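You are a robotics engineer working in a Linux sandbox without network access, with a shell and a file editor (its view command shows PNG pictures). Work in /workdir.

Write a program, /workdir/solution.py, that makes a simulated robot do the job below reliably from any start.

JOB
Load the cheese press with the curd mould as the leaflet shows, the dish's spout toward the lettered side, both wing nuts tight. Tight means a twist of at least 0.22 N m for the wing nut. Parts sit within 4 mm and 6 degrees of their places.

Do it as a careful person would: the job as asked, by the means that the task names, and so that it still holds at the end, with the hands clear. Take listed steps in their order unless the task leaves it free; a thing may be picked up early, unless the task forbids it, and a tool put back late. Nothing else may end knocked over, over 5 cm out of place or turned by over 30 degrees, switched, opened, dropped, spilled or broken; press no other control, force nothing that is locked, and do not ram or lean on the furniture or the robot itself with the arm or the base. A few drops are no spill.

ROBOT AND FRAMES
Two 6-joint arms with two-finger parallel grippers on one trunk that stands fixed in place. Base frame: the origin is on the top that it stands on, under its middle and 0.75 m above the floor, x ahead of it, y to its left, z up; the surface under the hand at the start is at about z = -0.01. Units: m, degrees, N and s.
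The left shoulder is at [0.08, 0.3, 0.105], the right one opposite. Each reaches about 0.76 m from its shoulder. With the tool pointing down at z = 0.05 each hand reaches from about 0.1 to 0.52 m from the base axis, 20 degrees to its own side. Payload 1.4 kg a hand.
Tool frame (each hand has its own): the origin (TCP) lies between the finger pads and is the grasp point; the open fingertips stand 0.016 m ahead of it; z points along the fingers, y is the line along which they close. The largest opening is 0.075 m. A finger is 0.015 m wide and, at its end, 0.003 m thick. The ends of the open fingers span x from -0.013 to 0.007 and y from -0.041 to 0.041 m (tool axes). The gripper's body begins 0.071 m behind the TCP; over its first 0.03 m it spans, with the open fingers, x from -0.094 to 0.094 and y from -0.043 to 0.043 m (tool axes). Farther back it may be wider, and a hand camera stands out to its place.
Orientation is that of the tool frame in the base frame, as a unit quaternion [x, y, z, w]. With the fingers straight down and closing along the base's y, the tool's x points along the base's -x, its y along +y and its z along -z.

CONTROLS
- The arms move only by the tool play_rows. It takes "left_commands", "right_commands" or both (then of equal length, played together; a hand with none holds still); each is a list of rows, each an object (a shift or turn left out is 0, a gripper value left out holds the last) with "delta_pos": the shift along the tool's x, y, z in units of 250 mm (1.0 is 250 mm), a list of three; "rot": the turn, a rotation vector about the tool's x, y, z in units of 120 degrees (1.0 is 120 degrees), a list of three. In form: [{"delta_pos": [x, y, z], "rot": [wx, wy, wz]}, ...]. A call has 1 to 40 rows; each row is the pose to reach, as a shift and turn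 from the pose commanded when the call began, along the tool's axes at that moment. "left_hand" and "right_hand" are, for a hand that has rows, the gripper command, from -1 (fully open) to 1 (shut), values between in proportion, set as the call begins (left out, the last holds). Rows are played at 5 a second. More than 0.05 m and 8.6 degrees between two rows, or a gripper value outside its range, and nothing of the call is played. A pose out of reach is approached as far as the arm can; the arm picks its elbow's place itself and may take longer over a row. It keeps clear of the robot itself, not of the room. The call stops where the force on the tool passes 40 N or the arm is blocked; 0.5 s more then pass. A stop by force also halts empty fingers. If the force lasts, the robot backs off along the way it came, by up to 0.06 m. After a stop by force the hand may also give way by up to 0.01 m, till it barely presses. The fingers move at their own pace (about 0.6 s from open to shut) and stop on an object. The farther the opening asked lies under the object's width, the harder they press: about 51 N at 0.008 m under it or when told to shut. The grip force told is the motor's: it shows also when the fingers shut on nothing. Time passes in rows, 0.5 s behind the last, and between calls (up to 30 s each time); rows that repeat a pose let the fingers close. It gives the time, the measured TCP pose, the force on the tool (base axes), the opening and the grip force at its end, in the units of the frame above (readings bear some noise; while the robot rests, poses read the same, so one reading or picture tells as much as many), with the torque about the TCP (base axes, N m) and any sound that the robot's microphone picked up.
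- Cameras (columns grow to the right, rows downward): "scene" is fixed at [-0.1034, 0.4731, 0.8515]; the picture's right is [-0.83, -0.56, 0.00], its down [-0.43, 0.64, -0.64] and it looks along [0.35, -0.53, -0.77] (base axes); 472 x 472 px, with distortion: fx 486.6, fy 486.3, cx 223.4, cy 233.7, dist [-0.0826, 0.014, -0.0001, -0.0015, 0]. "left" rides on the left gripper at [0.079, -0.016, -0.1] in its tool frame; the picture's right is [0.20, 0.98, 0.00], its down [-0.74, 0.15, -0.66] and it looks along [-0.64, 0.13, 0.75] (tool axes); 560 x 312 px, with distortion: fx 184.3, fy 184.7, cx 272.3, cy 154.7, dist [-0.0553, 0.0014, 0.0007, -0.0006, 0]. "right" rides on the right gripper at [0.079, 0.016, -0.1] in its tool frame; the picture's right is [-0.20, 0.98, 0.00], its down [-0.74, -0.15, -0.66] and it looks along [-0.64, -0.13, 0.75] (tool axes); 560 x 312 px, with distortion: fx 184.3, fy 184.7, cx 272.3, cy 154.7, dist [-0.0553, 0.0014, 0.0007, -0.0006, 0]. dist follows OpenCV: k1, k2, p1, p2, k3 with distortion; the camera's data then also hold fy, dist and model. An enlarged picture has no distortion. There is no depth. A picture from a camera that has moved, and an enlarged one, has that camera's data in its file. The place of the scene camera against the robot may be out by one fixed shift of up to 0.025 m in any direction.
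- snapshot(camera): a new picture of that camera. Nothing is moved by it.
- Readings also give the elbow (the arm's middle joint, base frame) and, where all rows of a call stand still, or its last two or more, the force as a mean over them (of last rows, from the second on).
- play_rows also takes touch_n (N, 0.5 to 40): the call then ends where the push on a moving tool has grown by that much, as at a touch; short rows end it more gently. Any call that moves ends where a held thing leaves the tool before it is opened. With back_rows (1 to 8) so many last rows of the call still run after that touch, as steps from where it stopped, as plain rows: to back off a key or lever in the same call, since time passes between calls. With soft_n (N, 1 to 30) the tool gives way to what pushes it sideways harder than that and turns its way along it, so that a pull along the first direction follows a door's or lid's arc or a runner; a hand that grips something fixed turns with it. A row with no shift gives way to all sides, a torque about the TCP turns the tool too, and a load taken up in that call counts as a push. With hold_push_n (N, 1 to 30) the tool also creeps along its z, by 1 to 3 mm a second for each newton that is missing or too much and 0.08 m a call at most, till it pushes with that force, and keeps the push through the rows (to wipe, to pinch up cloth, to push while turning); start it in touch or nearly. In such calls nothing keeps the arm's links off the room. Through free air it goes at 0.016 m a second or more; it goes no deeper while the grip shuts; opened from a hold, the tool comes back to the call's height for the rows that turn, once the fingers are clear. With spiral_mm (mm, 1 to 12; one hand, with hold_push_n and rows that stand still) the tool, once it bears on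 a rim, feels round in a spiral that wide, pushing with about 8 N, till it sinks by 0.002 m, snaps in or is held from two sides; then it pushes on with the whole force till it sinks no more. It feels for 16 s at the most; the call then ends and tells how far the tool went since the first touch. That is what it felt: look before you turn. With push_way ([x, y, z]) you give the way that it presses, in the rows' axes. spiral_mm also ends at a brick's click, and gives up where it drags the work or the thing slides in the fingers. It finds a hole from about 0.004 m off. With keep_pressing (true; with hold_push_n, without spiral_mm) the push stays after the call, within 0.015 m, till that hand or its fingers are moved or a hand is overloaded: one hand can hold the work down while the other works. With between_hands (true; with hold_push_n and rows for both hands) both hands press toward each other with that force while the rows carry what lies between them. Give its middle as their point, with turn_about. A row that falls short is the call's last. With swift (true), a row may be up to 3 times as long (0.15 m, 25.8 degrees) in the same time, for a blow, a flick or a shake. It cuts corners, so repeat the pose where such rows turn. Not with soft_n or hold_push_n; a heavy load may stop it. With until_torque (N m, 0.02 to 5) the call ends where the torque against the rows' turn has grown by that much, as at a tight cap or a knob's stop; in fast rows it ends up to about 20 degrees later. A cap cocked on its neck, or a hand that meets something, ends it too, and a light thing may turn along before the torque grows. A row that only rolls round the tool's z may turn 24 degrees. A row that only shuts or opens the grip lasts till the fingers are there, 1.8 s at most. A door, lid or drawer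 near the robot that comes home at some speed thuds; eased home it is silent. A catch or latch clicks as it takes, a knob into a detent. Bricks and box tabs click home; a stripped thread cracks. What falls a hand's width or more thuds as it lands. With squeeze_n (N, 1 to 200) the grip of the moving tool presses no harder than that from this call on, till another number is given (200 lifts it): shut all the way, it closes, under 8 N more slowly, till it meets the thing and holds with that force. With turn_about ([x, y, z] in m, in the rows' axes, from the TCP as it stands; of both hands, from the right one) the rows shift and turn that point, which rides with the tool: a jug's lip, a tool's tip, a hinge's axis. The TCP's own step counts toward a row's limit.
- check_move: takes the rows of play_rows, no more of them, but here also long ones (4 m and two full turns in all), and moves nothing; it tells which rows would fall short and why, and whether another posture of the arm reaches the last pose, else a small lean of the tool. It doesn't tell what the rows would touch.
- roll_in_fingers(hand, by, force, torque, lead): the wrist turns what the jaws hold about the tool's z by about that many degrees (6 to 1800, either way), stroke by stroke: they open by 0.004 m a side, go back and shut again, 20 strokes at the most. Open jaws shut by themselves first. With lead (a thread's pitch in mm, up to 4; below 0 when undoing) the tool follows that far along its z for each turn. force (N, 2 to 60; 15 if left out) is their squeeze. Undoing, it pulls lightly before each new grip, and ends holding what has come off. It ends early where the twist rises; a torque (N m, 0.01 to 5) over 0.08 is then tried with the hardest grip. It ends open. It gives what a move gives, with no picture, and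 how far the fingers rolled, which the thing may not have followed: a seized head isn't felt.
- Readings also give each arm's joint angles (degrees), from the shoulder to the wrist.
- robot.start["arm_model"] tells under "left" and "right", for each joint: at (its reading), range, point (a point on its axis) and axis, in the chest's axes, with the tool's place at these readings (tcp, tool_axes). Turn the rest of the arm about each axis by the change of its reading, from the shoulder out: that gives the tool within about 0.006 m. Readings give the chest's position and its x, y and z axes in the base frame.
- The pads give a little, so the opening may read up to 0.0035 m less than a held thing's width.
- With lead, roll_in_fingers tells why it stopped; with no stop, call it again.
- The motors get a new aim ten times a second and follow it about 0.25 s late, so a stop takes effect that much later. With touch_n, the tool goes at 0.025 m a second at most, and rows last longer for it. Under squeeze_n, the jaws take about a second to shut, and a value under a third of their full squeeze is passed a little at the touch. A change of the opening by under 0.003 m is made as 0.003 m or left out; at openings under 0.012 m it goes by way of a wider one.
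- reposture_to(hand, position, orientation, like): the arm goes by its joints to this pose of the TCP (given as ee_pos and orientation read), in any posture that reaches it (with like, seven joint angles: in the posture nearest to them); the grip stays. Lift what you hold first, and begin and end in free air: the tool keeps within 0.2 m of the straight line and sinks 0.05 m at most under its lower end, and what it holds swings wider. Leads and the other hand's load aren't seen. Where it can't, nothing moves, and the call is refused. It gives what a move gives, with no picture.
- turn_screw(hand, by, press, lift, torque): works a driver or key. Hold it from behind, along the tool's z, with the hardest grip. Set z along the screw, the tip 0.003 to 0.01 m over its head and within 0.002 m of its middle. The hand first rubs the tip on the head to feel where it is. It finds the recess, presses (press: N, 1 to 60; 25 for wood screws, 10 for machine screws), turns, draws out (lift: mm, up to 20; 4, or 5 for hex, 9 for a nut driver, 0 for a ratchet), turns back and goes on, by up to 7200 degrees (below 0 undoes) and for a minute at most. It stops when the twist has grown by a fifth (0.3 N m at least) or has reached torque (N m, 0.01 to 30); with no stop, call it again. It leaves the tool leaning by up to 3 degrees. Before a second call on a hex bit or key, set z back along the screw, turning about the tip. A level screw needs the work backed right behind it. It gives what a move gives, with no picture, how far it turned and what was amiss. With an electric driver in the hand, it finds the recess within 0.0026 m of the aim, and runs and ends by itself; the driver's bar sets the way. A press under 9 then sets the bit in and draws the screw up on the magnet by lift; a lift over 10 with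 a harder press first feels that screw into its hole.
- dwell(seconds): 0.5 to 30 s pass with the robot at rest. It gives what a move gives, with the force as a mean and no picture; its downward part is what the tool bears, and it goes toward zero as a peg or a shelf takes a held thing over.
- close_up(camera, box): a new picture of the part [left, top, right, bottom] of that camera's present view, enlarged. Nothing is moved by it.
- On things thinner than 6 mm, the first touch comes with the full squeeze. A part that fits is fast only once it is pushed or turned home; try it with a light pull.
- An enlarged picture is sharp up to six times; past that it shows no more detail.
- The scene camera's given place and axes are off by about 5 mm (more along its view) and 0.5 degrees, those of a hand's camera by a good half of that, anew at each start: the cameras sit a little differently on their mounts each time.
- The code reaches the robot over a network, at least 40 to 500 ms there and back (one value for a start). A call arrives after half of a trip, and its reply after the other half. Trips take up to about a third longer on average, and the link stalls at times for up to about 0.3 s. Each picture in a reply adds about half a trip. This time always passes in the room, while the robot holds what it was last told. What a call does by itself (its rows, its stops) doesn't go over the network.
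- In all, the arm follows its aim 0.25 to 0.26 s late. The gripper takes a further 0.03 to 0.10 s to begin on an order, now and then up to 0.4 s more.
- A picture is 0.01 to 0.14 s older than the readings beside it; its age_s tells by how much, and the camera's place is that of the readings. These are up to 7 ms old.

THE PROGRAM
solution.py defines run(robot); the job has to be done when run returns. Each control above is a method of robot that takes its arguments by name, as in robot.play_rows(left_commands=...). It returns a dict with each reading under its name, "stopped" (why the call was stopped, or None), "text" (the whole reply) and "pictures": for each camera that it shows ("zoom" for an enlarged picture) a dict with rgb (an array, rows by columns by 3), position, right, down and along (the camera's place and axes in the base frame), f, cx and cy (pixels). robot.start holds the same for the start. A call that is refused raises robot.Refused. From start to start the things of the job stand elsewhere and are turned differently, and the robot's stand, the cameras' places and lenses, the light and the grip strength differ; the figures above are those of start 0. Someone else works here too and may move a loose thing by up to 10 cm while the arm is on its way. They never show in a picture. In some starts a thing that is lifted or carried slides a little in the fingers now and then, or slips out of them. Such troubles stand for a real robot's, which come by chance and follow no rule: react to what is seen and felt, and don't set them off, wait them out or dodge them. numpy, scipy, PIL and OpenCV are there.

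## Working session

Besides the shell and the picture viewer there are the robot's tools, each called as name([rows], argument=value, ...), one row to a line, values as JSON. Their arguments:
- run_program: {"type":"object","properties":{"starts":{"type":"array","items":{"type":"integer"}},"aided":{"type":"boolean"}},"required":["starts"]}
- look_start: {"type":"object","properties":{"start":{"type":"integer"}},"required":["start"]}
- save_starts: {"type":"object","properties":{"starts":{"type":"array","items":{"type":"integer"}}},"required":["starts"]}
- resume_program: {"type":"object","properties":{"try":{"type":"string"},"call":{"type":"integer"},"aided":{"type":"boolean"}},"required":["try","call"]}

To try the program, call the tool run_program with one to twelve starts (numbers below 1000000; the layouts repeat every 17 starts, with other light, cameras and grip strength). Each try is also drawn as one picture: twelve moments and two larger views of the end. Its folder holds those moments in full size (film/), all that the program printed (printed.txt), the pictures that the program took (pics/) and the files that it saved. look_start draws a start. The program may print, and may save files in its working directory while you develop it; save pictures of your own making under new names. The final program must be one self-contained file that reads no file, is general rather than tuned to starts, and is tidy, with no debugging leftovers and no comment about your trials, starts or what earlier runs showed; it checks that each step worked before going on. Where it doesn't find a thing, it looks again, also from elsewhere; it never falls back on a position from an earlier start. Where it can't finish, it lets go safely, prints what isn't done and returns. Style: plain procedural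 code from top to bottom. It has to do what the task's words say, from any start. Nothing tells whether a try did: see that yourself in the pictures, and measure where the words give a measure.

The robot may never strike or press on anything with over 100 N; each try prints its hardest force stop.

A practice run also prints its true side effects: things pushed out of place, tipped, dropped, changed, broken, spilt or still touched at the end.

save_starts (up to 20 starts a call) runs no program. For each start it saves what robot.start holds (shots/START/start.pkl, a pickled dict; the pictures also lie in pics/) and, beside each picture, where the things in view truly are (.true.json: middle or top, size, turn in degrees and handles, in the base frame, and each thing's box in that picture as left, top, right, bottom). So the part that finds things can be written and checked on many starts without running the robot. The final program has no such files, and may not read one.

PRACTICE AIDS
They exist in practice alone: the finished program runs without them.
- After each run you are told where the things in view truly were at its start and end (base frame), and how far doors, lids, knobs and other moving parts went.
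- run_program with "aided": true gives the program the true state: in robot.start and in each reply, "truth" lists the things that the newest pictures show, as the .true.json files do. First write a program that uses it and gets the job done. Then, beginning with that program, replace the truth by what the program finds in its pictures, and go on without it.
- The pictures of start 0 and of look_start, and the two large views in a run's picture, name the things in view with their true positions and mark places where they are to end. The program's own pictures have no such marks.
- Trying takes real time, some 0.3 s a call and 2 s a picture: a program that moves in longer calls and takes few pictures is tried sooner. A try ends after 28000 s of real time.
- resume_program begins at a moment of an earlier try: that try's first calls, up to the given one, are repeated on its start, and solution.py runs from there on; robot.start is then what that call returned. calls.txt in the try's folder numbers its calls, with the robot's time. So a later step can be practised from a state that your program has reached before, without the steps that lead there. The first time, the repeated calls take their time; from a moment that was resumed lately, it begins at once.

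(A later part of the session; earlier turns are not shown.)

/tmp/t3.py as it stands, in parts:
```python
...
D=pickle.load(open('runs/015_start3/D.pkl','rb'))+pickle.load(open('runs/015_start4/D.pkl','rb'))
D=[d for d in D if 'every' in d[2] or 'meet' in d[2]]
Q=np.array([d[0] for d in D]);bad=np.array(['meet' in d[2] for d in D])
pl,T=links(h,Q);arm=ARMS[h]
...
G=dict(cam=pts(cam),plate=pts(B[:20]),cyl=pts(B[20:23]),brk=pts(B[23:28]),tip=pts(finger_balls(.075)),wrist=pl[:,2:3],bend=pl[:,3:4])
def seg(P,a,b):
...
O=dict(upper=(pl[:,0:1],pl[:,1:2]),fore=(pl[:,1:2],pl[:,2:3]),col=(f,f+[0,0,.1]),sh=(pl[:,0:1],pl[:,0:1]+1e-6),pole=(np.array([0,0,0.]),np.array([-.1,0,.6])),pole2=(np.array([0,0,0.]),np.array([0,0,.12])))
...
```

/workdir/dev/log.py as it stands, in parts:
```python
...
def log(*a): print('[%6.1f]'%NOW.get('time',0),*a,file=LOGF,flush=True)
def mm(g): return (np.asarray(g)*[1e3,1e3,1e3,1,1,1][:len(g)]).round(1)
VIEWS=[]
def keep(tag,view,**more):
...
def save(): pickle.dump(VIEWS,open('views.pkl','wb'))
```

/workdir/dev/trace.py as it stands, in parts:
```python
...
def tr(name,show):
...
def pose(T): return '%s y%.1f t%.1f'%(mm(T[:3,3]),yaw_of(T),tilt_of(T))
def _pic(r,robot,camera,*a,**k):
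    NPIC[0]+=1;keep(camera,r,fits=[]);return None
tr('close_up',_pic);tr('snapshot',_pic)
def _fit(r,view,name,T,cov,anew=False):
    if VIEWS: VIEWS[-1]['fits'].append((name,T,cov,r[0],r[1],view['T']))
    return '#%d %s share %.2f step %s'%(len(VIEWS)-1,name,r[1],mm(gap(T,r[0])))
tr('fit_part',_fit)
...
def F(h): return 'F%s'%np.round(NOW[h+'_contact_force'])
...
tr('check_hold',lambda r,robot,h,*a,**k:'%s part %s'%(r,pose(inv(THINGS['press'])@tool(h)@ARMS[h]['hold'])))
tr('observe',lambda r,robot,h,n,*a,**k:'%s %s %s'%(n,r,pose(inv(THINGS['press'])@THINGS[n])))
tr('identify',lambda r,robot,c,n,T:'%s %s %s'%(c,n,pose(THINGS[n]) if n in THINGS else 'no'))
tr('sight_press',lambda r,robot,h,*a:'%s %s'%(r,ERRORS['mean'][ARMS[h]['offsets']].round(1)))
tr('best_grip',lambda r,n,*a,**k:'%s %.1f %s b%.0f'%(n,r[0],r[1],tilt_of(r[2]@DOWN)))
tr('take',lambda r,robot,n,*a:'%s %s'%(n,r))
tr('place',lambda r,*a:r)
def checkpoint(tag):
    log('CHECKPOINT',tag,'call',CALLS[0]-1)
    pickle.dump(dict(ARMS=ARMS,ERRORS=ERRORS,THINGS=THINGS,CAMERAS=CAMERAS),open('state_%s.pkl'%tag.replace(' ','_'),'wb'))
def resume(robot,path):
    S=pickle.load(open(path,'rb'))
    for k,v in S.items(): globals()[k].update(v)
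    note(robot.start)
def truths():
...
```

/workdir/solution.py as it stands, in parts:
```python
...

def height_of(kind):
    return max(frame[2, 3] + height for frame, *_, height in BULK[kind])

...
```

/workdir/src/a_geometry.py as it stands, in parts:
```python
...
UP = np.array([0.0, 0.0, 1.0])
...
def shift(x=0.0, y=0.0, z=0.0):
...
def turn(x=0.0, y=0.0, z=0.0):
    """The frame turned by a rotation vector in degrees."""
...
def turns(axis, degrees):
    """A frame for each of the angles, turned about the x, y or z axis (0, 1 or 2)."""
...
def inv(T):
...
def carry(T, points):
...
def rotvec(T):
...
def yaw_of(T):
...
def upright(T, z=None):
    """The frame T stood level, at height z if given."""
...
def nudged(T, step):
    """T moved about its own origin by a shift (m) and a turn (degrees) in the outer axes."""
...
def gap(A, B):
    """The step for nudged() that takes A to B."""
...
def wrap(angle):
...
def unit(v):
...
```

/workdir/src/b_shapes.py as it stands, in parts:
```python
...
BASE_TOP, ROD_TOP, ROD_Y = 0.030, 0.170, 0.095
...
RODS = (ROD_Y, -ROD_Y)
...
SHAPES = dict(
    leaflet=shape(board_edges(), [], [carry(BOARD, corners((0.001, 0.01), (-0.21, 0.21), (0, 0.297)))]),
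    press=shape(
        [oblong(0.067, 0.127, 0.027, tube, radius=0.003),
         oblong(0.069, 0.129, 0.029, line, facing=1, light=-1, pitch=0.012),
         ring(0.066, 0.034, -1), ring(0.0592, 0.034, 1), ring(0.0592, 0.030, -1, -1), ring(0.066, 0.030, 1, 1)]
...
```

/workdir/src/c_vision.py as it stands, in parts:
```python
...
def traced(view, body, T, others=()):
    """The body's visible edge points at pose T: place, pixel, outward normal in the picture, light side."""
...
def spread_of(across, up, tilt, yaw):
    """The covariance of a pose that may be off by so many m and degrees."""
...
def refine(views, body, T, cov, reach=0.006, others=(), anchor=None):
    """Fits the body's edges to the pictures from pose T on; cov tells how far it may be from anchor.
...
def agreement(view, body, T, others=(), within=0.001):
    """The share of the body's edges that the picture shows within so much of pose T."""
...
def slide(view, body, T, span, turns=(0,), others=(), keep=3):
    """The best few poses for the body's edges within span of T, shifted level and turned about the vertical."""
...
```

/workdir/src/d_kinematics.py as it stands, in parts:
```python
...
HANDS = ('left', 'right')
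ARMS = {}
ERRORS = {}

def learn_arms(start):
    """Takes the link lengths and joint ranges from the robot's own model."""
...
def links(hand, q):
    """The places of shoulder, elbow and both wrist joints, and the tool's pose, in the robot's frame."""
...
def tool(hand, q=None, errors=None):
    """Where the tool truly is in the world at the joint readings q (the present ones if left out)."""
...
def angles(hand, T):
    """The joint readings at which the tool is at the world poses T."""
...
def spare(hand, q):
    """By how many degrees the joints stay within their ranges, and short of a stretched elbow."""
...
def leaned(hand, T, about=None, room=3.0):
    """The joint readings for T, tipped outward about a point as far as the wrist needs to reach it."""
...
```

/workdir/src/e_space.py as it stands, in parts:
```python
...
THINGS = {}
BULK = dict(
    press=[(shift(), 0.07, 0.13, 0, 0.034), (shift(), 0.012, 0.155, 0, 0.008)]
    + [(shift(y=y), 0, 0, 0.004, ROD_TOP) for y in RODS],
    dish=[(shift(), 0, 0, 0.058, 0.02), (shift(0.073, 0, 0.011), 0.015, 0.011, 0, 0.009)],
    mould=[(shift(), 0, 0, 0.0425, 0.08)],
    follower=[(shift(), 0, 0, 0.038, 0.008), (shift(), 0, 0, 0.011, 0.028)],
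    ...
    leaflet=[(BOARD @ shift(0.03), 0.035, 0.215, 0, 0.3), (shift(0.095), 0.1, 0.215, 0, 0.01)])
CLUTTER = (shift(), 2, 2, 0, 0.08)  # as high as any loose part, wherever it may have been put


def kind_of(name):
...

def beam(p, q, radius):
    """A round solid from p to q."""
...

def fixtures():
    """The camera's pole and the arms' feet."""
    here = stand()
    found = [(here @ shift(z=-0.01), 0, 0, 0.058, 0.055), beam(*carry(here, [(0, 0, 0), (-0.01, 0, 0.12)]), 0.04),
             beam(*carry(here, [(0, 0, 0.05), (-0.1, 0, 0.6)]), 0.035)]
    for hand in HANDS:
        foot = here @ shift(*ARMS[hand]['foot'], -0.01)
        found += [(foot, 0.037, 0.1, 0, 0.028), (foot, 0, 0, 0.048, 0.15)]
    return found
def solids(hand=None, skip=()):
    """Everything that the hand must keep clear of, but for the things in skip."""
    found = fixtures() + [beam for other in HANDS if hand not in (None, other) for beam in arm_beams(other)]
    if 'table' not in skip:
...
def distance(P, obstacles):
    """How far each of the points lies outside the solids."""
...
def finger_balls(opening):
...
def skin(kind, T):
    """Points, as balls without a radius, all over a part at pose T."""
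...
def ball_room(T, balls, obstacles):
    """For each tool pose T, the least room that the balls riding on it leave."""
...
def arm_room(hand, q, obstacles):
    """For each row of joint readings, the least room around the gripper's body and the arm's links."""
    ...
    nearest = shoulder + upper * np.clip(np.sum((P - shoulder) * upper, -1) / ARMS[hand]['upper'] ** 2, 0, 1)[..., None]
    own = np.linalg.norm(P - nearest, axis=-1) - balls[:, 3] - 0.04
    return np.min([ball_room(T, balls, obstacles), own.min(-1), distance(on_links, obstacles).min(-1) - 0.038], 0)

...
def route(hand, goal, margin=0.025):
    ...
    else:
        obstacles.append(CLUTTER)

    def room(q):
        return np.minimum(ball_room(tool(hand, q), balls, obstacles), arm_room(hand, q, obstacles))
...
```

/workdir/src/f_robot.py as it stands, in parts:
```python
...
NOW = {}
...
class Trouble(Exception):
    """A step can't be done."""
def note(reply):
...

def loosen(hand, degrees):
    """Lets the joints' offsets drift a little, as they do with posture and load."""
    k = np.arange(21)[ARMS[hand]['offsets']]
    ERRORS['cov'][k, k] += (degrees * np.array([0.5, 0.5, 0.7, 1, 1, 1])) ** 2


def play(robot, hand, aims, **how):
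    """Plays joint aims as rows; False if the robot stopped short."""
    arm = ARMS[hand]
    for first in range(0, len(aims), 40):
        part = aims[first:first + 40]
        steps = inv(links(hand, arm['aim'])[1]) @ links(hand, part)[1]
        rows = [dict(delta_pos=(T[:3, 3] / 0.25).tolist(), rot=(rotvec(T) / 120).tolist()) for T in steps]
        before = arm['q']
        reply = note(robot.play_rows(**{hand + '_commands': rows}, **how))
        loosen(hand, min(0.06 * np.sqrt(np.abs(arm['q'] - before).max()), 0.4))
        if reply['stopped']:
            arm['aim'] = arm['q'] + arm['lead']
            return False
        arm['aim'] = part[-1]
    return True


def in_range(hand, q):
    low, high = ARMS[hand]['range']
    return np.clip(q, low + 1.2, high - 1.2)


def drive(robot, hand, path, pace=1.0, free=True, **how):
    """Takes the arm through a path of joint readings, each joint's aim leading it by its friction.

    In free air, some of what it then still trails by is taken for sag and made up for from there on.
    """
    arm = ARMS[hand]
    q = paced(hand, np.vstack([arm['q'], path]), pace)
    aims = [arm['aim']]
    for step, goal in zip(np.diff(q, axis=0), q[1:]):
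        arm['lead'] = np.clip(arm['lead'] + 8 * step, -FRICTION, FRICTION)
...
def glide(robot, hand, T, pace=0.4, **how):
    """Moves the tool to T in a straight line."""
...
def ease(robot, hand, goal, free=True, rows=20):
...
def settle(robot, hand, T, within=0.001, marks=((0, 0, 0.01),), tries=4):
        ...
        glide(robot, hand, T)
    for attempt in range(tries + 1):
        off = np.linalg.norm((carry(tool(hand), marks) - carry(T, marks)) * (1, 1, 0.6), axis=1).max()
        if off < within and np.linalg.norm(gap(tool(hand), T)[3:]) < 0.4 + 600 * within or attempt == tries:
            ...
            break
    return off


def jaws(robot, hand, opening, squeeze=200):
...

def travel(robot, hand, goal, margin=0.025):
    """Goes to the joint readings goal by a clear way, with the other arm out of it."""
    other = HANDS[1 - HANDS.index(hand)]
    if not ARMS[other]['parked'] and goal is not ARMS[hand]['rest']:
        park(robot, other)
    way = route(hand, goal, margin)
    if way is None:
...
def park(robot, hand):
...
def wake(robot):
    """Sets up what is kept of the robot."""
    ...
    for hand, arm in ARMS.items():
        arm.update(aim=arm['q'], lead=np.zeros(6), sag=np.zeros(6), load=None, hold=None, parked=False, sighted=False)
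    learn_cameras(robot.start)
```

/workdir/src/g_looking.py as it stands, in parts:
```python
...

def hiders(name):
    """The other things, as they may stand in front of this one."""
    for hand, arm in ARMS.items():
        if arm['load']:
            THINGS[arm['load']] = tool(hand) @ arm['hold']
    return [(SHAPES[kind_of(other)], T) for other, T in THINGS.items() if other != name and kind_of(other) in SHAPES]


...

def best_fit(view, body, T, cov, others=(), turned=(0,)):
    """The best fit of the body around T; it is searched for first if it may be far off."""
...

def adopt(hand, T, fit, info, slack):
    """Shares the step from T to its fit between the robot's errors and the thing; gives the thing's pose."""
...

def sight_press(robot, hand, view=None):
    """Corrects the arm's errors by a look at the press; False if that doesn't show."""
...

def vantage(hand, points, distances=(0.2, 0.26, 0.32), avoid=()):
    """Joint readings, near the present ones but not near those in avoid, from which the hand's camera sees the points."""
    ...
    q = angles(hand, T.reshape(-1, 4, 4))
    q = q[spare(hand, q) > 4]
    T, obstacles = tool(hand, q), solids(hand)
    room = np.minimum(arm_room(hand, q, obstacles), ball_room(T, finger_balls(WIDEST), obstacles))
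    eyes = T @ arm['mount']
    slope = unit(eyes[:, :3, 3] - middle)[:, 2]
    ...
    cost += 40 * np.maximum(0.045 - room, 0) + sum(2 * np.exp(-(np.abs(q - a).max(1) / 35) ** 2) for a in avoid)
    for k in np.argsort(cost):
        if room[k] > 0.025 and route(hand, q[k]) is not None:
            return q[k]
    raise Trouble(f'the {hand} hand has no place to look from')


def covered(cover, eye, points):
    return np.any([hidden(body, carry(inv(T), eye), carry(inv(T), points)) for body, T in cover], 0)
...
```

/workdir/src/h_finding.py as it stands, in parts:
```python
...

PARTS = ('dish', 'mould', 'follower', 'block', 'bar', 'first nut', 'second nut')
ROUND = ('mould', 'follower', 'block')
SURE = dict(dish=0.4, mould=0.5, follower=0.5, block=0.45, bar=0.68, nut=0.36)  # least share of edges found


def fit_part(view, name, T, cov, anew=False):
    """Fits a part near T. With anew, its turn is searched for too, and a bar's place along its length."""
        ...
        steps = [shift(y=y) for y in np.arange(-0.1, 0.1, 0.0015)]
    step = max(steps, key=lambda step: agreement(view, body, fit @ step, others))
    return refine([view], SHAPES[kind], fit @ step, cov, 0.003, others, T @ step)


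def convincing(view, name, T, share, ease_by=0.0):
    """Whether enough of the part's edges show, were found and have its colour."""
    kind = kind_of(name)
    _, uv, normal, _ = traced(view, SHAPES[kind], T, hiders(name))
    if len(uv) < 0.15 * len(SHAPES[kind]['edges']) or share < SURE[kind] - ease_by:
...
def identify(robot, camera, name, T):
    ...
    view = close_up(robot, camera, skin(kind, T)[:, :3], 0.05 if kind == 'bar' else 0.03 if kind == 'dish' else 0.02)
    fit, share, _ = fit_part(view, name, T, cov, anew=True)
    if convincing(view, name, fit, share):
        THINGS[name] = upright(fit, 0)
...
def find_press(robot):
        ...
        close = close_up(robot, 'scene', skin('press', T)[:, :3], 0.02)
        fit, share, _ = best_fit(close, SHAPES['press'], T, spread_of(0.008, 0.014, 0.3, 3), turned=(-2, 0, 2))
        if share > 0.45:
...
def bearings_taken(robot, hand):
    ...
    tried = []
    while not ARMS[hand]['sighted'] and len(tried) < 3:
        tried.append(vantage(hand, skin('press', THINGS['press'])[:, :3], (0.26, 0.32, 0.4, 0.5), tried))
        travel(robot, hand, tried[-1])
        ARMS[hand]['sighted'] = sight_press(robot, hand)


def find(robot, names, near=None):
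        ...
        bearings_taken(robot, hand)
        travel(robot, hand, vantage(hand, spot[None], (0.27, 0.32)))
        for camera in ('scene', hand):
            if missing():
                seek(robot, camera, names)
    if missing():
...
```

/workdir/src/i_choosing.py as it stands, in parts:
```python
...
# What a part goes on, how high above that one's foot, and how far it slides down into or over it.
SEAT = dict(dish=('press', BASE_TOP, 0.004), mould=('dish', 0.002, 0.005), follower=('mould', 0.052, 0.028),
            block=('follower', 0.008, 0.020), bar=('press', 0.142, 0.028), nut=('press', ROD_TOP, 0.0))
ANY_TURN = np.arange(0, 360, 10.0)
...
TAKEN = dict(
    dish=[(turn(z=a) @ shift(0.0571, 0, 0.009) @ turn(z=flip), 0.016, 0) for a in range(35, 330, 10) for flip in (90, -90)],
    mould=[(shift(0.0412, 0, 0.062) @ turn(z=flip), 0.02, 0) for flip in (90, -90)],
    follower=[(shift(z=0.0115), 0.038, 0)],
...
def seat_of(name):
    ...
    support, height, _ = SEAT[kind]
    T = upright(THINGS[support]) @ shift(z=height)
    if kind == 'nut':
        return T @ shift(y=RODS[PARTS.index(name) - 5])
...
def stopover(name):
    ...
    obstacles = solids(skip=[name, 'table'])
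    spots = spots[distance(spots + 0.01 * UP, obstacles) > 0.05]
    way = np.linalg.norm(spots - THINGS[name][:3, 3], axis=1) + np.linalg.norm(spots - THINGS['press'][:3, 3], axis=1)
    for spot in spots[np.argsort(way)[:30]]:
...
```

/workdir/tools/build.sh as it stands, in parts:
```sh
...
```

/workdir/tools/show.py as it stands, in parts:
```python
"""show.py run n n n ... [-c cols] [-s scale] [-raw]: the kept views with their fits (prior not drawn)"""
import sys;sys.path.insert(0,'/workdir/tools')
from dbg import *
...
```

View /tmp/a.png

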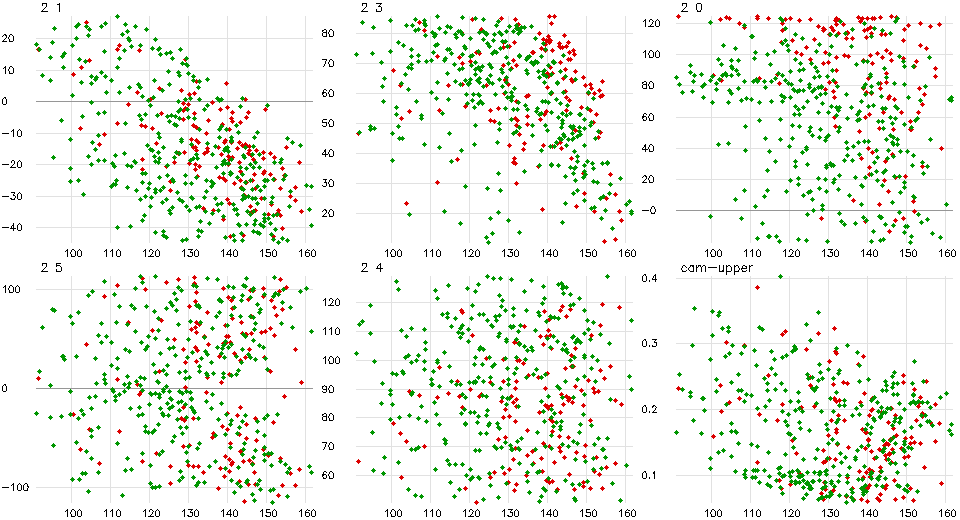

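```bash
cd /workdir && python3 - <<'EOF'
s=open('/tmp/t3.py').read().split('R=[]')[0]
s=s.replace("or 'meet' in d[2]]","or ('meet' in d[2] and '8 (' in d[2])]")
exec(s)
for nm,m in(('own',Q[:,0]<55),('pole',(Q[:,0]>55)&(seg(G['plate'],*O['sh'])>.1)&(seg(G['tip'],*O['col'])>.09))):
    R=[]
    for a in G:
      for b in O:
        d=seg(G[a],*O[b])[m];bd=bad[m];ths=np.sort(d);e=[((d<t)!=bd).sum() for t in ths];R.append((int(min(e)),a,b,float(round(ths[np.argmin(e)],3)),float(round(d[~bd].min(),3)),float(round(d[bd].max(),3))))
    print(nm,m.sum(),bad[m].sum());[print(r) for r in sorted(R)[:4]]
THINGS.clear()
fx=fixtures();c=np.minimum(arm_room(h,Q,fx),ball_room(tool(h,Q),finger_balls(.075),fx))
for nm,m in(('own',Q[:,0]<55),('pole',Q[:,0]>=55)):
  print(nm,[(round(a*1e3),int((bad&m&(c>a)&(c<=a+.006)).sum()),int((m&(c>a)&(c<=a+.006)).sum())) for a in np.arange(-.012,.055,.006)])
k=np.where(bad&(c>.018))[0]
for i in k[:25]: print(Q[i].round(0),round(c[i],3),T[i,:3,3].round(2),[round(float(seg(G[a],*O[b])[i]),3) for a,b in(('plate','sh'),('tip','col'),('cam','upper'),('cam','pole'),('cyl','pole'),('bend','pole'))])
EOF
```

```text
own 178 28
(8, 'plate', 'col', 0.103, 0.09, 0.175)
(9, 'plate', 'sh', 0.082, 0.08, 0.157)
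(9, 'plate', 'upper', 0.082, 0.08, 0.157)
(10, 'cyl', 'upper', 0.13, 0.123, 0.159)
pole 256 81
(43, 'cyl', 'pole', 0.119, 0.084, 0.227)
(53, 'bend', 'pole', 0.124, 0.085, 0.235)
(57, 'wrist', 'pole', 0.135, 0.097, 0.25)
(59, 'plate', 'pole', 0.077, 0.052, 0.21)
own [(-12, 5, 5), (-6, 7, 7), (0, 7, 17), (6, 3, 9), (12, 3, 11), (18, 2, 15), (24, 0, 20), (30, 0, 20), (36, 0, 16), (42, 0, 22), (48, 0, 4), (54, 0, 3)]
pole [(-12, 11, 14), (-6, 7, 9), (0, 25, 43), (6, 22, 42), (12, 12, 39), (18, 7, 32), (24, 7, 31), (30, 4, 27), (36, 2, 25), (42, 2, 20), (48, 0, 4), (54, 0, 0)]
[ 94.  -0. 129.  75. 100.  40.] 0.023 [0.05 0.18 0.06] [0.121, 0.099, 0.12, 0.202, 0.111, 0.112]
[ 98.  -8. 132.  69.  92.  57.] 0.025 [0.01 0.17 0.05] [0.118, 0.105, 0.165, 0.194, 0.119, 0.119]
[123.  -7. 139.  21.  61. -38.] 0.034 [-0.14  0.09  0.03] [0.22, 0.243, 0.17, 0.131, 0.104, 0.105]
[ 76.  -8. 131.  71.  85. -31.] 0.019 [0.1  0.18 0.06] [0.118, 0.105, 0.077, 0.287, 0.169, 0.175]
[122. -24. 132.  51. 100.  39.] 0.022 [-0.05  0.12  0.09] [0.164, 0.179, 0.146, 0.242, 0.117, 0.139]
[114. -13. 133.  83. 106. -78.] 0.039 [0.1  0.16 0.09] [0.105, 0.098, 0.19, 0.211, 0.141, 0.142]
[114. -15. 135.  53.  67.  11.] 0.027 [-0.08  0.17  0.06] [0.153, 0.173, 0.097, 0.249, 0.114, 0.115]
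[101. -13. 122.  74.  51. -66.] 0.028 [-0.05  0.13  0.11] [0.167, 0.171, 0.134, 0.191, 0.106, 0.114]
[ 40. -20. 140.  66.  83.  53.] 0.019 [0.12 0.18 0.05] [0.092, 0.092, 0.152, 0.169, 0.279, 0.292]
[ 37.  -6. 141.  75.  75.  81.] 0.022 [0.08 0.18 0.05] [0.08, 0.08, 0.201, 0.154, 0.275, 0.297]
[ 82.   2. 130.  76.  80. -58.] 0.028 [0.08 0.19 0.04] [0.113, 0.082, 0.125, 0.279, 0.144, 0.145]
[118. -16. 128.  55.  73. 111.] 0.024 [-0.14  0.11  0.12] [0.181, 0.197, 0.316, 0.182, 0.111, 0.112]
[124. -15. 148.  22.  68. -52.] 0.035 [-0.1   0.11  0.01] [0.182, 0.199, 0.161, 0.137, 0.132, 0.132]
[ 63. -43. 144.  65.  85. -74.] 0.02 [0.15 0.19 0.07] [0.082, 0.083, 0.139, 0.361, 0.233, 0.25]
[118. -12. 131.  69.  87.  60.] 0.038 [-0.05  0.18  0.06] [0.13, 0.124, 0.183, 0.248, 0.122, 0.123]
[116. -22. 150.  27.  66.  32.] 0.033 [-0.11  0.15  0.04] [0.16, 0.183, 0.127, 0.261, 0.128, 0.136]
[118. -10. 109.  81.  70.  94.] 0.026 [-0.13  0.14  0.17] [0.206, 0.21, 0.297, 0.194, 0.101, 0.101]
[123. -18. 141.  42.  79.  71.] 0.047 [-0.12  0.16  0.05] [0.16, 0.17, 0.216, 0.259, 0.135, 0.137]
[ 94.  -4. 141.  67.  58. -75.] 0.028 [0.   0.2  0.02] [0.091, 0.092, 0.105, 0.248, 0.138, 0.139]
[122. -22. 132.  37.  69.  88.] 0.033 [-0.18  0.11  0.14] [0.226, 0.242, 0.288, 0.229, 0.115, 0.119]
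[117.  -6. 129.  69.  80. -58.] 0.02 [-0.    0.16  0.05] [0.133, 0.122, 0.138, 0.19, 0.106, 0.108]
[123.  -8. 119.  56.  55. 100.] 0.023 [-0.2   0.13  0.16] [0.225, 0.239, 0.318, 0.207, 0.093, 0.095]
[123. -12. 132.  58.  84.  67.] 0.045 [-0.1   0.16  0.06] [0.156, 0.158, 0.212, 0.255, 0.125, 0.126]
[116. -16. 129.  60.  61. -32.] 0.03 [-0.08  0.16  0.09] [0.164, 0.181, 0.088, 0.214, 0.115, 0.116]
```

```bash
cd /workdir && python3 - <<'EOF'
import sys;sys.path.insert(0,'/workdir/tools')
from sub import *
# robot
cut('src/f_robot.py','def loosen','def in_range','''def loosen(hand, degrees):
    """Lets the joints' offsets drift a little, as they do with posture and load, and the first by its backlash."""
    k = np.arange(21)[ARMS[hand]['offsets']]
    ERRORS['cov'][k, k] += np.maximum(degrees * np.array([0.5, 0.6, 0.7, 1, 1, 1]), (0.15, 0, 0, 0, 0, 0)) ** 2


def steady(robot, hand):
    """Commands the pose that the arm is in, after a stop has left its aim unknown."""
    arm = ARMS[hand]
    arm.update(aim=in_range(hand, arm['q'] + arm['sag']), lead=np.zeros(6))
    T = links(hand, arm['aim'])[1]
    try:
        note(robot.reposture_to(hand=hand, position=T[:3, 3].tolist(), like=list(NOW[hand + '_joint angles']),
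                                orientation=Rotation.from_matrix(T[:3, :3]).as_quat().tolist()))
    except robot.Refused:
        arm['aim'] = arm['q']


def play(robot, hand, aims, **how):
    """Plays joint aims as rows; False if the robot stopped short."""
    arm = ARMS[hand]
    for first in range(0, len(aims), 40):
        part = aims[first:first + 40]
        steps = inv(links(hand, arm['aim'])[1]) @ links(hand, part)[1]
        rows = [dict(delta_pos=(T[:3, 3] / 0.25).tolist(), rot=(rotvec(T) / 120).tolist()) for T in steps]
        before = arm['q']
        reply = note(robot.play_rows(**{hand + '_commands': rows}, **how))
        loosen(hand, min(0.06 * np.sqrt(np.abs(arm['q'] - before).max()), 0.4))
        if reply['stopped'] or 'out of reach' in reply['text']:
            arm['halt'] = reply['stopped'] or 'out of reach'
            steady(robot, hand)
            return False
        arm['aim'] = part[-1]
    return True


''')
sub('src/f_robot.py',('''    for attempt in range(tries + 1):
        off =''','''    sag = ARMS[hand]['sag'].copy()
    for attempt in range(tries + 1):
        off ='''),('''            break
    return off
''','''            break
    if off > within + 0.002:
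        ARMS[hand]['sag'] = sag
    return off
'''),('''def travel(robot, hand, goal, margin=0.025):
    """Goes to the joint readings goal by a clear way, with the other arm out of it."""
    other = HANDS[1 - HANDS.index(hand)]
    if not ARMS[other]['parked'] and goal is not ARMS[hand]['rest']:
        park(robot, other)
''','''def travel(robot, hand, goal, margin=0.025):
    """Goes to the joint readings goal by a clear way, with the other arm out of it."""
    if goal is not ARMS[hand]['rest']:
        park(robot, other_than(hand))
'''))
sub('src/d_kinematics.py',('def learn_arms','''def other_than(hand):
    return HANDS[1 - HANDS.index(hand)]


def learn_arms'''))
sub('src/e_space.py',("- balls[:, 3] - 0.04\n","- balls[:, 3] - 0.052\n"),("(-0.1, 0, 0.6)]), 0.035)","(-0.1, 0, 0.6)]), 0.035 + more)"),
 ("(foot, 0, 0, 0.048, 0.15)","(foot, 0, 0, 0.048 + more, 0.15)"),('''def fixtures():
    """The camera's pole and the arms' feet."""''','''def fixtures(more=0.0):
    """The camera's pole and the arms' feet, their upright parts thicker by more."""'''),("found = fixtures() + [beam","found = fixtures(0.01) + [beam"),
 ("CLUTTER = (shift(), 2, 2, 0, 0.08)  # as high as any loose part, wherever it may have been put\n","PARTS = ('dish', 'mould', 'follower', 'block', 'bar', 'first nut', 'second nut')\nPLACED = []\n"),
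 ('''def beam(p''','''def height_of(name):
    return max(frame[2, 3] + height for frame, *_, height in BULK[kind_of(name)])


def beam(p'''),
 ('''    else:
        obstacles.append(CLUTTER)
''','''    # A loose part may have been put anywhere since it was seen.
    loose = [height_of(name) for name in PARTS if name not in PLACED + [arm['load']]]
    obstacles.append((shift(), 2, 2, 0, max(loose, default=0)))
'''))
sub('src/h_finding.py',("PARTS = ('dish', 'mould', 'follower', 'block', 'bar', 'first nut', 'second nut')\n",""))
sub('src/f_robot.py',("    THINGS.clear()\n","    THINGS.clear()\n    PLACED.clear()\n"),("parked=False, sighted=False)","parked=False, sighted=False,\n                   halt=None, shunned=[])"))
# several views
cut('src/g_looking.py','def best_fit','def adopt','''def fullest(views, body, T, others=()):
    return max(views, key=lambda view: len(traced(view, body, T, others)[0]))


def best_fit(views, body, T, cov, others=(), turned=(0,)):
    """The best fit of the body around T; it is searched for first if it may be far off."""
    span, seeds = 2.5 * np.sqrt(max(cov[0, 0], cov[1, 1])), [T]
    if span > 0.005 or len(turned) > 1:
        seeds += slide(fullest(views, body, T, others), body, T, span, turned, others, 2 + len(turned) // 10)
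    fits = [refine(views, body, seed, cov, np.clip(span, 0.003, 0.008), others, T) for seed in seeds]
    return max(fits, key=lambda fit: fit[1])


''')
cut('src/g_looking.py','def sight_press','def vantage','''def look_at(robot, camera, name, pad=0.008):
    hiders(name)
    return close_up(robot, camera, skin(kind_of(name), THINGS[name])[:, :3], pad)


def sight_press(robot, hand, views=()):
    """Corrects the arm's errors by a look at the press, and gives its pose as seen; None if it doesn't show."""
    T, slack = THINGS['press'], spread_of(0.0002, 0.0002, 0.1, 0.05)
    cov = seeming(hand, T, slack)
    views = [look_at(robot, hand, 'press', 2 * np.sqrt(cov[0, 0] + cov[1, 1])), *views]
    for _ in range(3):
        cov = seeming(hand, T, slack)
        doubt = np.sqrt(cov[0, 0] + cov[1, 1])
        views = [posed(hand, view) for view in views]
        fit, share, info = best_fit(views, SHAPES['press'], T, cov, hiders('press'), (-4, 0, 4) if doubt > 0.01 else (0,))
        if share < 0.3:
            return None
        seen = adopt(hand, T, fit, info, slack)
        if doubt < 0.008:
            break
        loosen(hand, 0.5)
    return seen


''')
sub('src/g_looking.py',('''def look_at(robot, camera, name, pad=0.008):
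    hiders(name)
    return close_up(robot, camera, skin(kind_of(name), THINGS[name])[:, :3], pad)
''','''def look_at(robot, camera, name, pad=0.008):
    return close_up(robot, camera, skin(kind_of(name), pose_of(name))[:, :3], pad)
'''),('''def hiders(name):
    """The other things, as they may stand in front of this one."""
    for hand, arm in ARMS.items():
        if arm['load']:
            THINGS[arm['load']] = tool(hand) @ arm['hold']
    return [(SHAPES[kind_of(other)], T) for other, T in THINGS.items() if other != name and kind_of(other) in SHAPES]
''','''def hiders(name):
    """The other things, as they may stand in front of this one."""
    return [(SHAPES[kind_of(other)], pose_of(other)) for other in THINGS if other != name]
'''),('''def covered(''','''def go_look(robot, hand, points, distances=(0.2, 0.26, 0.32), avoid=()):
    """Takes the hand to where it sees the points; False if there is no such place."""
    park(robot, other_than(hand))
    q = vantage(hand, points, distances, avoid)
    if q is not None:
        travel(robot, hand, q)
    return q is not None


def covered('''),("def vantage(hand, points, distances=(0.2, 0.26, 0.32), avoid=()):","def vantage(hand, points, distances, avoid):"),
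("    raise Trouble(f'the {hand} hand has no place to look from')\n","    return None\n"),
("    for k in np.argsort(cost):\n","    for k in np.argsort(cost)[:12]:\n"),
("    q = q[spare(hand, q) > 4]\n","    q = q[spare(hand, q) > 4]\n    if not len(q):\n        return None\n"))
sub('src/e_space.py',('def height_of','''def pose_of(name):
    return next((tool(hand) @ arm['hold'] for hand, arm in ARMS.items() if arm['load'] == name), THINGS[name])


def height_of'''))
sub('src/h_finding.py',("def fit_part(view,","def fit_part(views,"),("best_fit(view, body","best_fit(views, body"),("agreement(view, body, fit","agreement(views[0], body, fit"),
 ("refine([view], SHAPES[kind], fit","refine(views, SHAPES[kind], fit"),("def convincing(view,","def convincing(views,"),
 ("    _, uv, normal, _ = traced(view, SHAPES[kind], T, hiders(name))","    view = fullest(views, SHAPES[kind], T, hiders(name))\n    _, uv, normal, _ = traced(view, SHAPES[kind], T, hiders(name))"),
 ("fit_part(view, name, T, cov, anew=True)","fit_part([view], name, T, cov, anew=True)"),("if convincing(view, name","if convincing([view], name"),("best_fit(close,","best_fit([close],"),
 ('''    while not ARMS[hand]['sighted'] and len(tried) < 3:
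        tried.append(vantage(hand, skin('press', THINGS['press'])[:, :3], (0.26, 0.32, 0.4, 0.5), tried))
        travel(robot, hand, tried[-1])
        ARMS[hand]['sighted'] = sight_press(robot, hand)
''','''    while not ARMS[hand]['sighted'] and len(tried) < 3:
        if not go_look(robot, hand, skin('press', THINGS['press'])[:, :3], (0.26, 0.32, 0.4, 0.5), tried):
            return
        tried.append(ARMS[hand]['q'])
        ARMS[hand]['sighted'] = sight_press(robot, hand) is not None
'''),('''        travel(robot, hand, vantage(hand, spot[None], (0.27, 0.32)))
        for camera in ('scene', hand):
            if missing():
''','''        there = go_look(robot, hand, spot[None], (0.27, 0.32))
        for camera in ('scene', hand):
            if there and missing():
'''))
sub('src/i_choosing.py',("dish=('press', BASE_TOP, 0.004), mould=('dish', 0.002, 0.005), follower=('mould', 0.052, 0.028)","dish=('press', 0.029, 0.005), mould=('dish', 0.002, 0.005), follower=('mould', 0.054, 0.026)"),("'press', 0.142, 0.028","'press', 0.143, 0.027"),
 ("shift(0.0571, 0, 0.009) @ turn(z=flip), 0.016, 0) for a in range(35, 330, 10) for flip in (90, -90)]","shift(0.0571, 0, 0.009) @ turn(z=flip) @ shift(-0.005), 0.016, 0)\n          for a in range(35, 330, 10) for flip in (90, -90)]"),
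 ("shift(0.0412, 0, 0.062) @ turn(z=flip),","shift(0.0412, 0, 0.062) @ turn(z=flip) @ shift(-0.005),"))
EOF
cat > src/j_handling.py <<'EOF'
# ---------------------------------------------------------------- taking

def observe(hand, name, slack, views, anew=False):
    """Fits a resting thing in the hand's pictures, which corrects its pose and the arm's errors; False if it doesn't show."""
    T, views = THINGS[name], [posed(hand, view) for view in views]
    fit, share, info = fit_part(views, name, T, seeming(hand, T, slack), anew)
    if not convincing(views, name, fit, share, 0.1):
        return False
    THINGS[name] = adopt(hand, T, fit, info, slack)
    return True


def spot(robot, hand, name):
    """Looks at a loose part where it was last seen and around there; False if it isn't there."""
    T, on_table = THINGS[name], THINGS[name][2, 3] < 0.01
    THINGS[name] = upright(T, 0) if on_table else T
    for across, yaw in ((0.002, 4), (0.012, 90)):
        slack = spread_of(across, *((0.0004, 0.2) if on_table else (0.001, 1)), 0 if kind_of(name) in ROUND else yaw)
        view = look_at(robot, hand, name, 0.004 + 2 * np.sqrt(np.trace(seeming(hand, T, slack)[:2, :2])))
        if observe(hand, name, slack, [view], anew=yaw > 10):
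            return True
    return False


def check_hold(robot, hand, views=()):
    """Fits the held part in the hand's pictures, as it may have shifted between the pads; False if it isn't there."""
    arm, here = ARMS[hand], tool(hand)
    name, T = arm['load'], here @ arm['hold']
    J = np.kron(np.eye(2), here[:3, :3])
    J[:3, 3:] = np.radians(np.cross(here[:3, :3].T, T[:3, 3] - carry(here, (0, 0, 0.008))).T)
    for doubt in (1, 3):
        cov = J @ np.diag((doubt * np.array([0.002, 0.0007, 0.002, 2, 3, 2])) ** 2) @ J.T
        seen = [posed(hand, view) for view in views] if views and doubt == 1 else [look_at(robot, hand, name, 0.007 * doubt)]
        fit, share, _ = fit_part(seen, name, T, cov)
        if convincing(seen, name, fit, share, 0.1):
            arm['hold'] = inv(here) @ fit
            return True
    return False


def take(robot, name, hand, G, opening):
    """Takes the part with the tool at G in its frame and lifts it; False if it has moved or didn't come along."""
    arm, was, top = ARMS[hand], THINGS[name], height_of(name)

    def above(tips):
        return shift(z=tips - carry(G, (0, 0, TIP))[2]) @ upright(THINGS[name]) @ G

    jaws(robot, hand, opening)
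    travel(robot, hand, leaned(hand, above(max(0.11 - was[2, 3], top + 0.03)), room=4))
    arm['halt'] = None
    for tips in (top + 0.016, top + 0.006):
        if not spot(robot, hand, name):
            del THINGS[name]
            return False
        moved = gap(was, THINGS[name])
        if np.linalg.norm(moved[:2]) > 0.015 or abs(moved[5]) > 10:
            return False
        settle(robot, hand, above(tips), 0.003, tries=2)
    glide(robot, hand, upright(THINGS[name]) @ G, 0.25, free=False)
    if arm['halt'] or settle(robot, hand, upright(THINGS[name]) @ G, 0.0012, tries=3) > 0.004:
        arm['shunned'].append(arm['q'])
        glide(robot, hand, above(top + 0.02))
        return False
    jaws(robot, hand, 0)
    offset = inv(tool(hand)) @ THINGS[name]
    arm.update(load=name, hold=shift(y=inv(G)[1, 3] - offset[1, 3]) @ offset, release=opening, light=arm['sag'].copy())
    loosen(hand, 0.3)
    glide(robot, hand, shift(z=0.04) @ tool(hand), 0.3)
    if not check_hold(robot, hand):
        glide(robot, hand, was @ inv(offset), 0.3, free=False)
        let_go(robot, hand)
    return arm['load'] is not None


def let_go(robot, hand):
    """Opens the jaws and draws them up out of the part."""
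    arm = ARMS[hand]
    name = arm['load']
    THINGS[name] = pose_of(name)
    jaws(robot, hand, arm['release'])
    arm.update(load=None, sag=arm['light'])
    loosen(hand, 0.3)
    rise = THINGS[name][2, 3] + height_of(name) + 0.018 - carry(tool(hand), (0, 0, TIP))[2]
    glide(robot, hand, shift(z=rise) @ tool(hand), 0.3)


def fetch(robot, name, goal, turned, seated):
    """Takes the part with the hand and grip that suit the goal best; False if that failed."""
    for _ in HANDS:
        bearings_taken(robot, best_grip(name, goal, turned, seated)[1])
    strained, hand, G, opening = best_grip(name, goal, turned, seated)
    if strained > 40:
        raise Trouble(f'the {name} is out of reach')
    return take(robot, name, hand, G, opening)


def holder(name):
    return next(hand for hand, arm in ARMS.items() if arm['load'] == name)


# ---------------------------------------------------------------- placing

def best_turn(hand, goal, turned, rise, skip=()):
    """The goal, turned in the way that suits the present hold best."""
    arm, goals = ARMS[hand], goal @ turns(2, turned)
    return turned[np.argmin(strain(hand, arm['load'], goals @ inv(arm['hold']), arm['release'], rise, skip))]


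def marks_of(hand):
    """The points of the held part's foot that have to meet their places, in the tool's frame."""
    arm = ARMS[hand]
    return carry(arm['hold'], [(0, y, 0) for y in (RODS if arm['load'] == 'bar' else [0])])


def holding_at(hand, T):
    """The tool's pose that has the held part at T, tipped as far as the wrist needs."""
    return tool(hand, leaned(hand, T @ inv(ARMS[hand]['hold']), T[:3, 3]))


def set_aside(robot, name, goal):
    """Moves a part to a free place on the table."""
    turned = ALIKE[kind_of(name)]
    if fetch(robot, name, goal, turned, False):
        hand = holder(name)
        set_down(robot, hand, goal @ turn(z=best_turn(hand, goal, turned, 0.03)))


def set_down(robot, hand, goal):
    name = ARMS[hand]['load']
    travel(robot, hand, angles(hand, holding_at(hand, shift(z=0.07) @ goal)))
    if not check_hold(robot, hand):
        return lost(robot, hand)
    settle(robot, hand, holding_at(hand, shift(z=0.01) @ goal), 0.003, marks_of(hand), 2)
    glide(robot, hand, holding_at(hand, shift(z=-0.004) @ goal), 0.1, free=False)
    let_go(robot, hand)
    THINGS[name] = upright(THINGS[name], 0)


def lost(robot, hand):
    """The held part has gone from the fingers."""
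    arm = ARMS[hand]
    name, near = arm['load'], tool(hand)[:3, 3]
    arm.update(load=None, sag=arm['light'])
    del THINGS[name]
    park(robot, hand)
    find(robot, [name], near)


def sight_seat(robot, hand, rods=False):
    """Looks at the held part, the press and what the part goes on; False if the part is gone."""
    name = ARMS[hand]['load']
    support = SEAT[kind_of(name)][0]
    views = [look_at(robot, hand, thing, 0.006) for thing in (name, support) if thing != 'press']
    for y in RODS if rods else ():
        views.append(close_up(robot, hand, np.vstack([carry(THINGS['press'], [(0, y, ROD_TOP), (0, y, 0.15)]),
                                                      carry(pose_of(name), (0, y, 0.018) * np.sign(pose_of(name)[1, 1] * UP[::-1] + 1e-9))]), 0.01))
    if not check_hold(robot, hand, views):
        return False
    sight_press(robot, hand, views)
    if support != 'press':
        observe(hand, support, spread_of(0.0007, 0.0004, 0.3, 0), views)
    return True


def lifted(hand, seat):
    """How high the held part's foot still is above its seat."""
    return carry(tool(hand), marks_of(hand))[:, 2].max() - seat[2, 3]


def stir(robot, hand, T, radius):
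    """Rubs the held part round its pose T in a spiral, out and in again, so that it drops into its seat."""
    k = np.linspace(0, 1, 32)
    size, a = radius * np.sin(np.pi * k) ** 0.7, 8 * np.pi * k
    swing = np.degrees(size / ROD_Y) * 0.7 * np.sin(5 * np.pi * k) * (ARMS[hand]['load'] == 'bar')
    path = [angles(hand, holding_at(hand, nudged(T, np.r_[r * np.cos(b), r * np.sin(b), 0, 0, 0, w])))
            for r, b, w in zip(size, a, swing)]
    drive(robot, hand, path, free=False)


def line_up(robot, hand, goal, within):
    """Brings the held part to just over its seat's mouth; goal() is the seat as last seen. False if the part is gone."""
    depth = SEAT[kind_of(ARMS[hand]['load'])][2]
    settle(robot, hand, holding_at(hand, shift(z=depth + 0.012) @ goal()), 0.002, marks_of(hand), 2)
    for look in range(5):
        if not sight_seat(robot, hand):
            return False
        T = holding_at(hand, shift(z=depth + 0.003) @ goal())
        miss = carry(tool(hand), marks_of(hand)) - carry(T, marks_of(hand))
        if np.linalg.norm(miss * (1, 1, 0.4), axis=1).max() < within * (1 + 0.2 * look):
            break
        settle(robot, hand, T, 0.8 * within, marks_of(hand))
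    return True


def sink(robot, hand, seat, depth):
    """Lowers the held part into its seat's mouth, rubbing it about if it catches; False if it stays out."""
    ease(robot, hand, angles(hand, holding_at(hand, shift(z=depth - 0.007) @ seat)), free=False)
    for radius in (0.0015, 0.003, None):
        if lifted(hand, seat) < depth - 0.003:
            return True
        if radius:
            stir(robot, hand, shift(z=depth - 0.009) @ seat, radius)
    return False


def place(robot, name):
    """Sets the held part on its seat."""
    hand, depth = holder(name), SEAT[name][2]
    turned = turn(z=best_turn(hand, seat_of(name), end_turns(name), depth + 0.006, ['mould']))

    def goal():
        return seat_of(name) @ turned

    # Block and bar hide what they go over, so they are first held beside it.
    eye = inv(ARMS[hand]['hold'])[:3, :3] @ ARMS[hand]['mount'][:3, 3]
    beside = shift(*-0.032 * unit(eye * dict(block=(1, 1, 0), bar=(1, 0, 0)).get(name, 0)))
    travel(robot, hand, angles(hand, holding_at(hand, shift(z=depth + 0.03) @ goal() @ beside)))
    for _ in range(4):
        for rise in (0.025, 0.008) if name == 'bar' else (0.025,):
            glide(robot, hand, holding_at(hand, shift(z=depth + rise) @ goal() @ beside))
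            if not sight_seat(robot, hand, rods=rise < 0.01):
                return lost(robot, hand)
        if not line_up(robot, hand, goal, 0.001):
            return lost(robot, hand)
        if sink(robot, hand, goal(), depth):
            home = shift(*np.clip(THINGS['press'][:2, 3] - goal()[:2, 3], -0.0008, 0.0008)) @ goal()
            if depth > 0.01:
                glide(robot, hand, holding_at(hand, shift(z=0.004) @ home), 0.15, free=False)
                ease(robot, hand, angles(hand, holding_at(hand, shift(z=-0.002) @ home)), free=False)
            if lifted(hand, home) < 0.012:
                return let_go(robot, hand)
        glide(robot, hand, holding_at(hand, shift(z=depth + 0.02) @ goal()), 0.2)
    raise Trouble(f'the {name} does not go into its place')


def seated(robot, hand, name):
    """Whether the hand's camera shows the part in its place."""
    seat = seat_of(name)
    seat = seat @ turn(z=min(ALIKE[name], key=lambda a: abs(wrap(yaw_of(inv(seat) @ THINGS[name]) - a))))
    views = [look_at(robot, hand, name)]
    sight_press(robot, hand, views)
    for guess in (upright(THINGS[name], seat[2, 3]), seat, THINGS[name]):
        THINGS[name] = guess
        if observe(hand, name, spread_of(0.002, 0.001, 0.8, 0 if name in ROUND else 2), views):
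            off = gap(seat, THINGS[name])
            return (np.linalg.norm(THINGS[name][:2, 3] - THINGS['press'][:2, 3]) < 0.003 and abs(off[2]) < 0.0022
                    and np.linalg.norm(off[3:5]) < (1.5 if name == 'dish' else 2.5) and (name in ROUND or abs(off[5]) < 3))
    return False


def in_the_way(name):
    """A loose part that stands where this one has to go, or None."""
    body = skin(kind_of(name), seat_of(name))[:, :3]
    for other in PARTS:
        if other in THINGS and other not in PLACED + [name]:
            if distance(body, [(THINGS[other] @ frame, *sizes) for frame, *sizes in BULK[kind_of(other)]]).min() < 0.006:
                return other
    return None


def get(robot, name):
    """Takes the part in a grip that suits its seat, after moving it or what is in its way if need be; False if not yet."""
    near = THINGS[name][:3, 3]
    moved = in_the_way(name) or name
    direct = best_grip(name, seat_of(name), end_turns(name), True)[0] if moved == name else np.inf
    strained, place_aside = stopover(moved) if direct > 5.5 else (np.inf, None)
    if strained + 2.5 < direct:
        set_aside(robot, moved, place_aside)
    elif fetch(robot, name, seat_of(name), end_turns(name), True):
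        return True
    find(robot, [moved], near)
    return False


def stack(robot, name):
    """Puts one of the press's loose parts in its place, and does it again if it doesn't sit right."""
    for _ in range(8):
        if get(robot, name):
            hand = holder(name)
            place(robot, name)
            if THINGS[name][2, 3] > 0.01 and seated(robot, hand, name):
                return PLACED.append(name)
    raise Trouble(f'the {name} does not sit right')
EOF
python3 - <<'EOF'
import sys;sys.path.insert(0,'/workdir/tools')
from sub import *
cut('src/j_handling.py',"    for y in RODS if rods else ():","    if not check_hold(robot, hand, views)",'''    for y in RODS if rods else ():
        rod = carry(THINGS['press'], [(0, y, ROD_TOP), (0, y, ROD_TOP - 0.02)])
        hole = carry(pose_of(name), (0, y * np.sign(pose_of(name)[1, 1]), 0.018))
        views.append(close_up(robot, hand, np.vstack([rod, hole]), 0.01))
''')
sub('src/i_choosing.py',("    T = upright(THINGS[support]) @ shift(z=height)\n","    T = (upright(THINGS[support]) if support in PLACED + ['press'] else seat_of(support)) @ shift(z=height)\n"),
("    spots = spots[distance(spots + 0.01 * UP, obstacles) > 0.05]\n","    spots = spots[distance(spots + 0.01 * UP, obstacles + [(THINGS['press'], 0.11, 0.03, 0, 0.03)]) > 0.05]\n"))
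sub('dev/trace.py',("def _fit(r,view,name,T,cov,anew=False):\n    if VIEWS: VIEWS[-1]['fits'].append((name,T,cov,r[0],r[1],view['T']))\n    return '#%d %s share %.2f step %s'%(len(VIEWS)-1,","def _fit(r,views,name,T,cov,anew=False):\n    for v in views: VIEWS[v['n']]['fits'].append((name,T,cov,r[0],r[1],v['T']))\n    return '#%s %s share %.2f step %s'%(','.join(str(v['n']) for v in views),"),
("NPIC[0]+=1;keep(","r['n']=len(VIEWS);keep("),("lambda r,robot,h,n,*a,**k:'%s %s %s'%(n,r,pose(inv","lambda r,h,n,*a,**k:'%s %s %s'%(n,r,pose(inv"),("'%s %s'%(r,ERRORS['mean']","'%s %s'%(r is not None,ERRORS['mean']"),
("tr('place',lambda r,*a:r)","tr('sink',lambda r,robot,h,seat,d:'%s lifted %.1f of %.0f'%(r,1e3*lifted(h,seat),1e3*d))\ntr('stir',lambda r,robot,h,T,rad:'%s %s'%(mm(gap(T,pose_of(ARMS[h]['load']))),F(h)))\ntr('seated',lambda r,robot,h,n:'%s %s %s'%(n,r,[t for t in truths() if n in t[0]]))\ntr('stopover',lambda r,n:'%s %.1f %s'%(n,r[0],r[1] is not None and pose(r[1])))\ntr('lost',lambda *a:'')\ntr('steady',lambda r,robot,h:ARMS[h]['halt'])"),
("CAMERAS=CAMERAS)","CAMERAS=CAMERAS,PLACED=PLACED)"),("globals()[k].update(v)","globals()[k].extend(v) if k=='PLACED' else globals()[k].update(v)"))
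EOF
cat > dev/e8.py <<'EOF'
def run(robot):
    try:
        wake(robot);survey(robot)
        for name in PARTS[:5]:
            stack(robot,name)
            if name in('block','bar'): checkpoint(name)
    except Exception: log(traceback.format_exc())
    save()
EOF
tools/build.sh dev/log.py dev/trace.py dev/e8.py; timeout 200 python3 tools/fake.py 0; tail -3 /tmp/log.txt
```

```text
    raise Trouble(f'the {missing()[0]} is nowhere to be seen')
Trouble: the follower is nowhere to be seen
```

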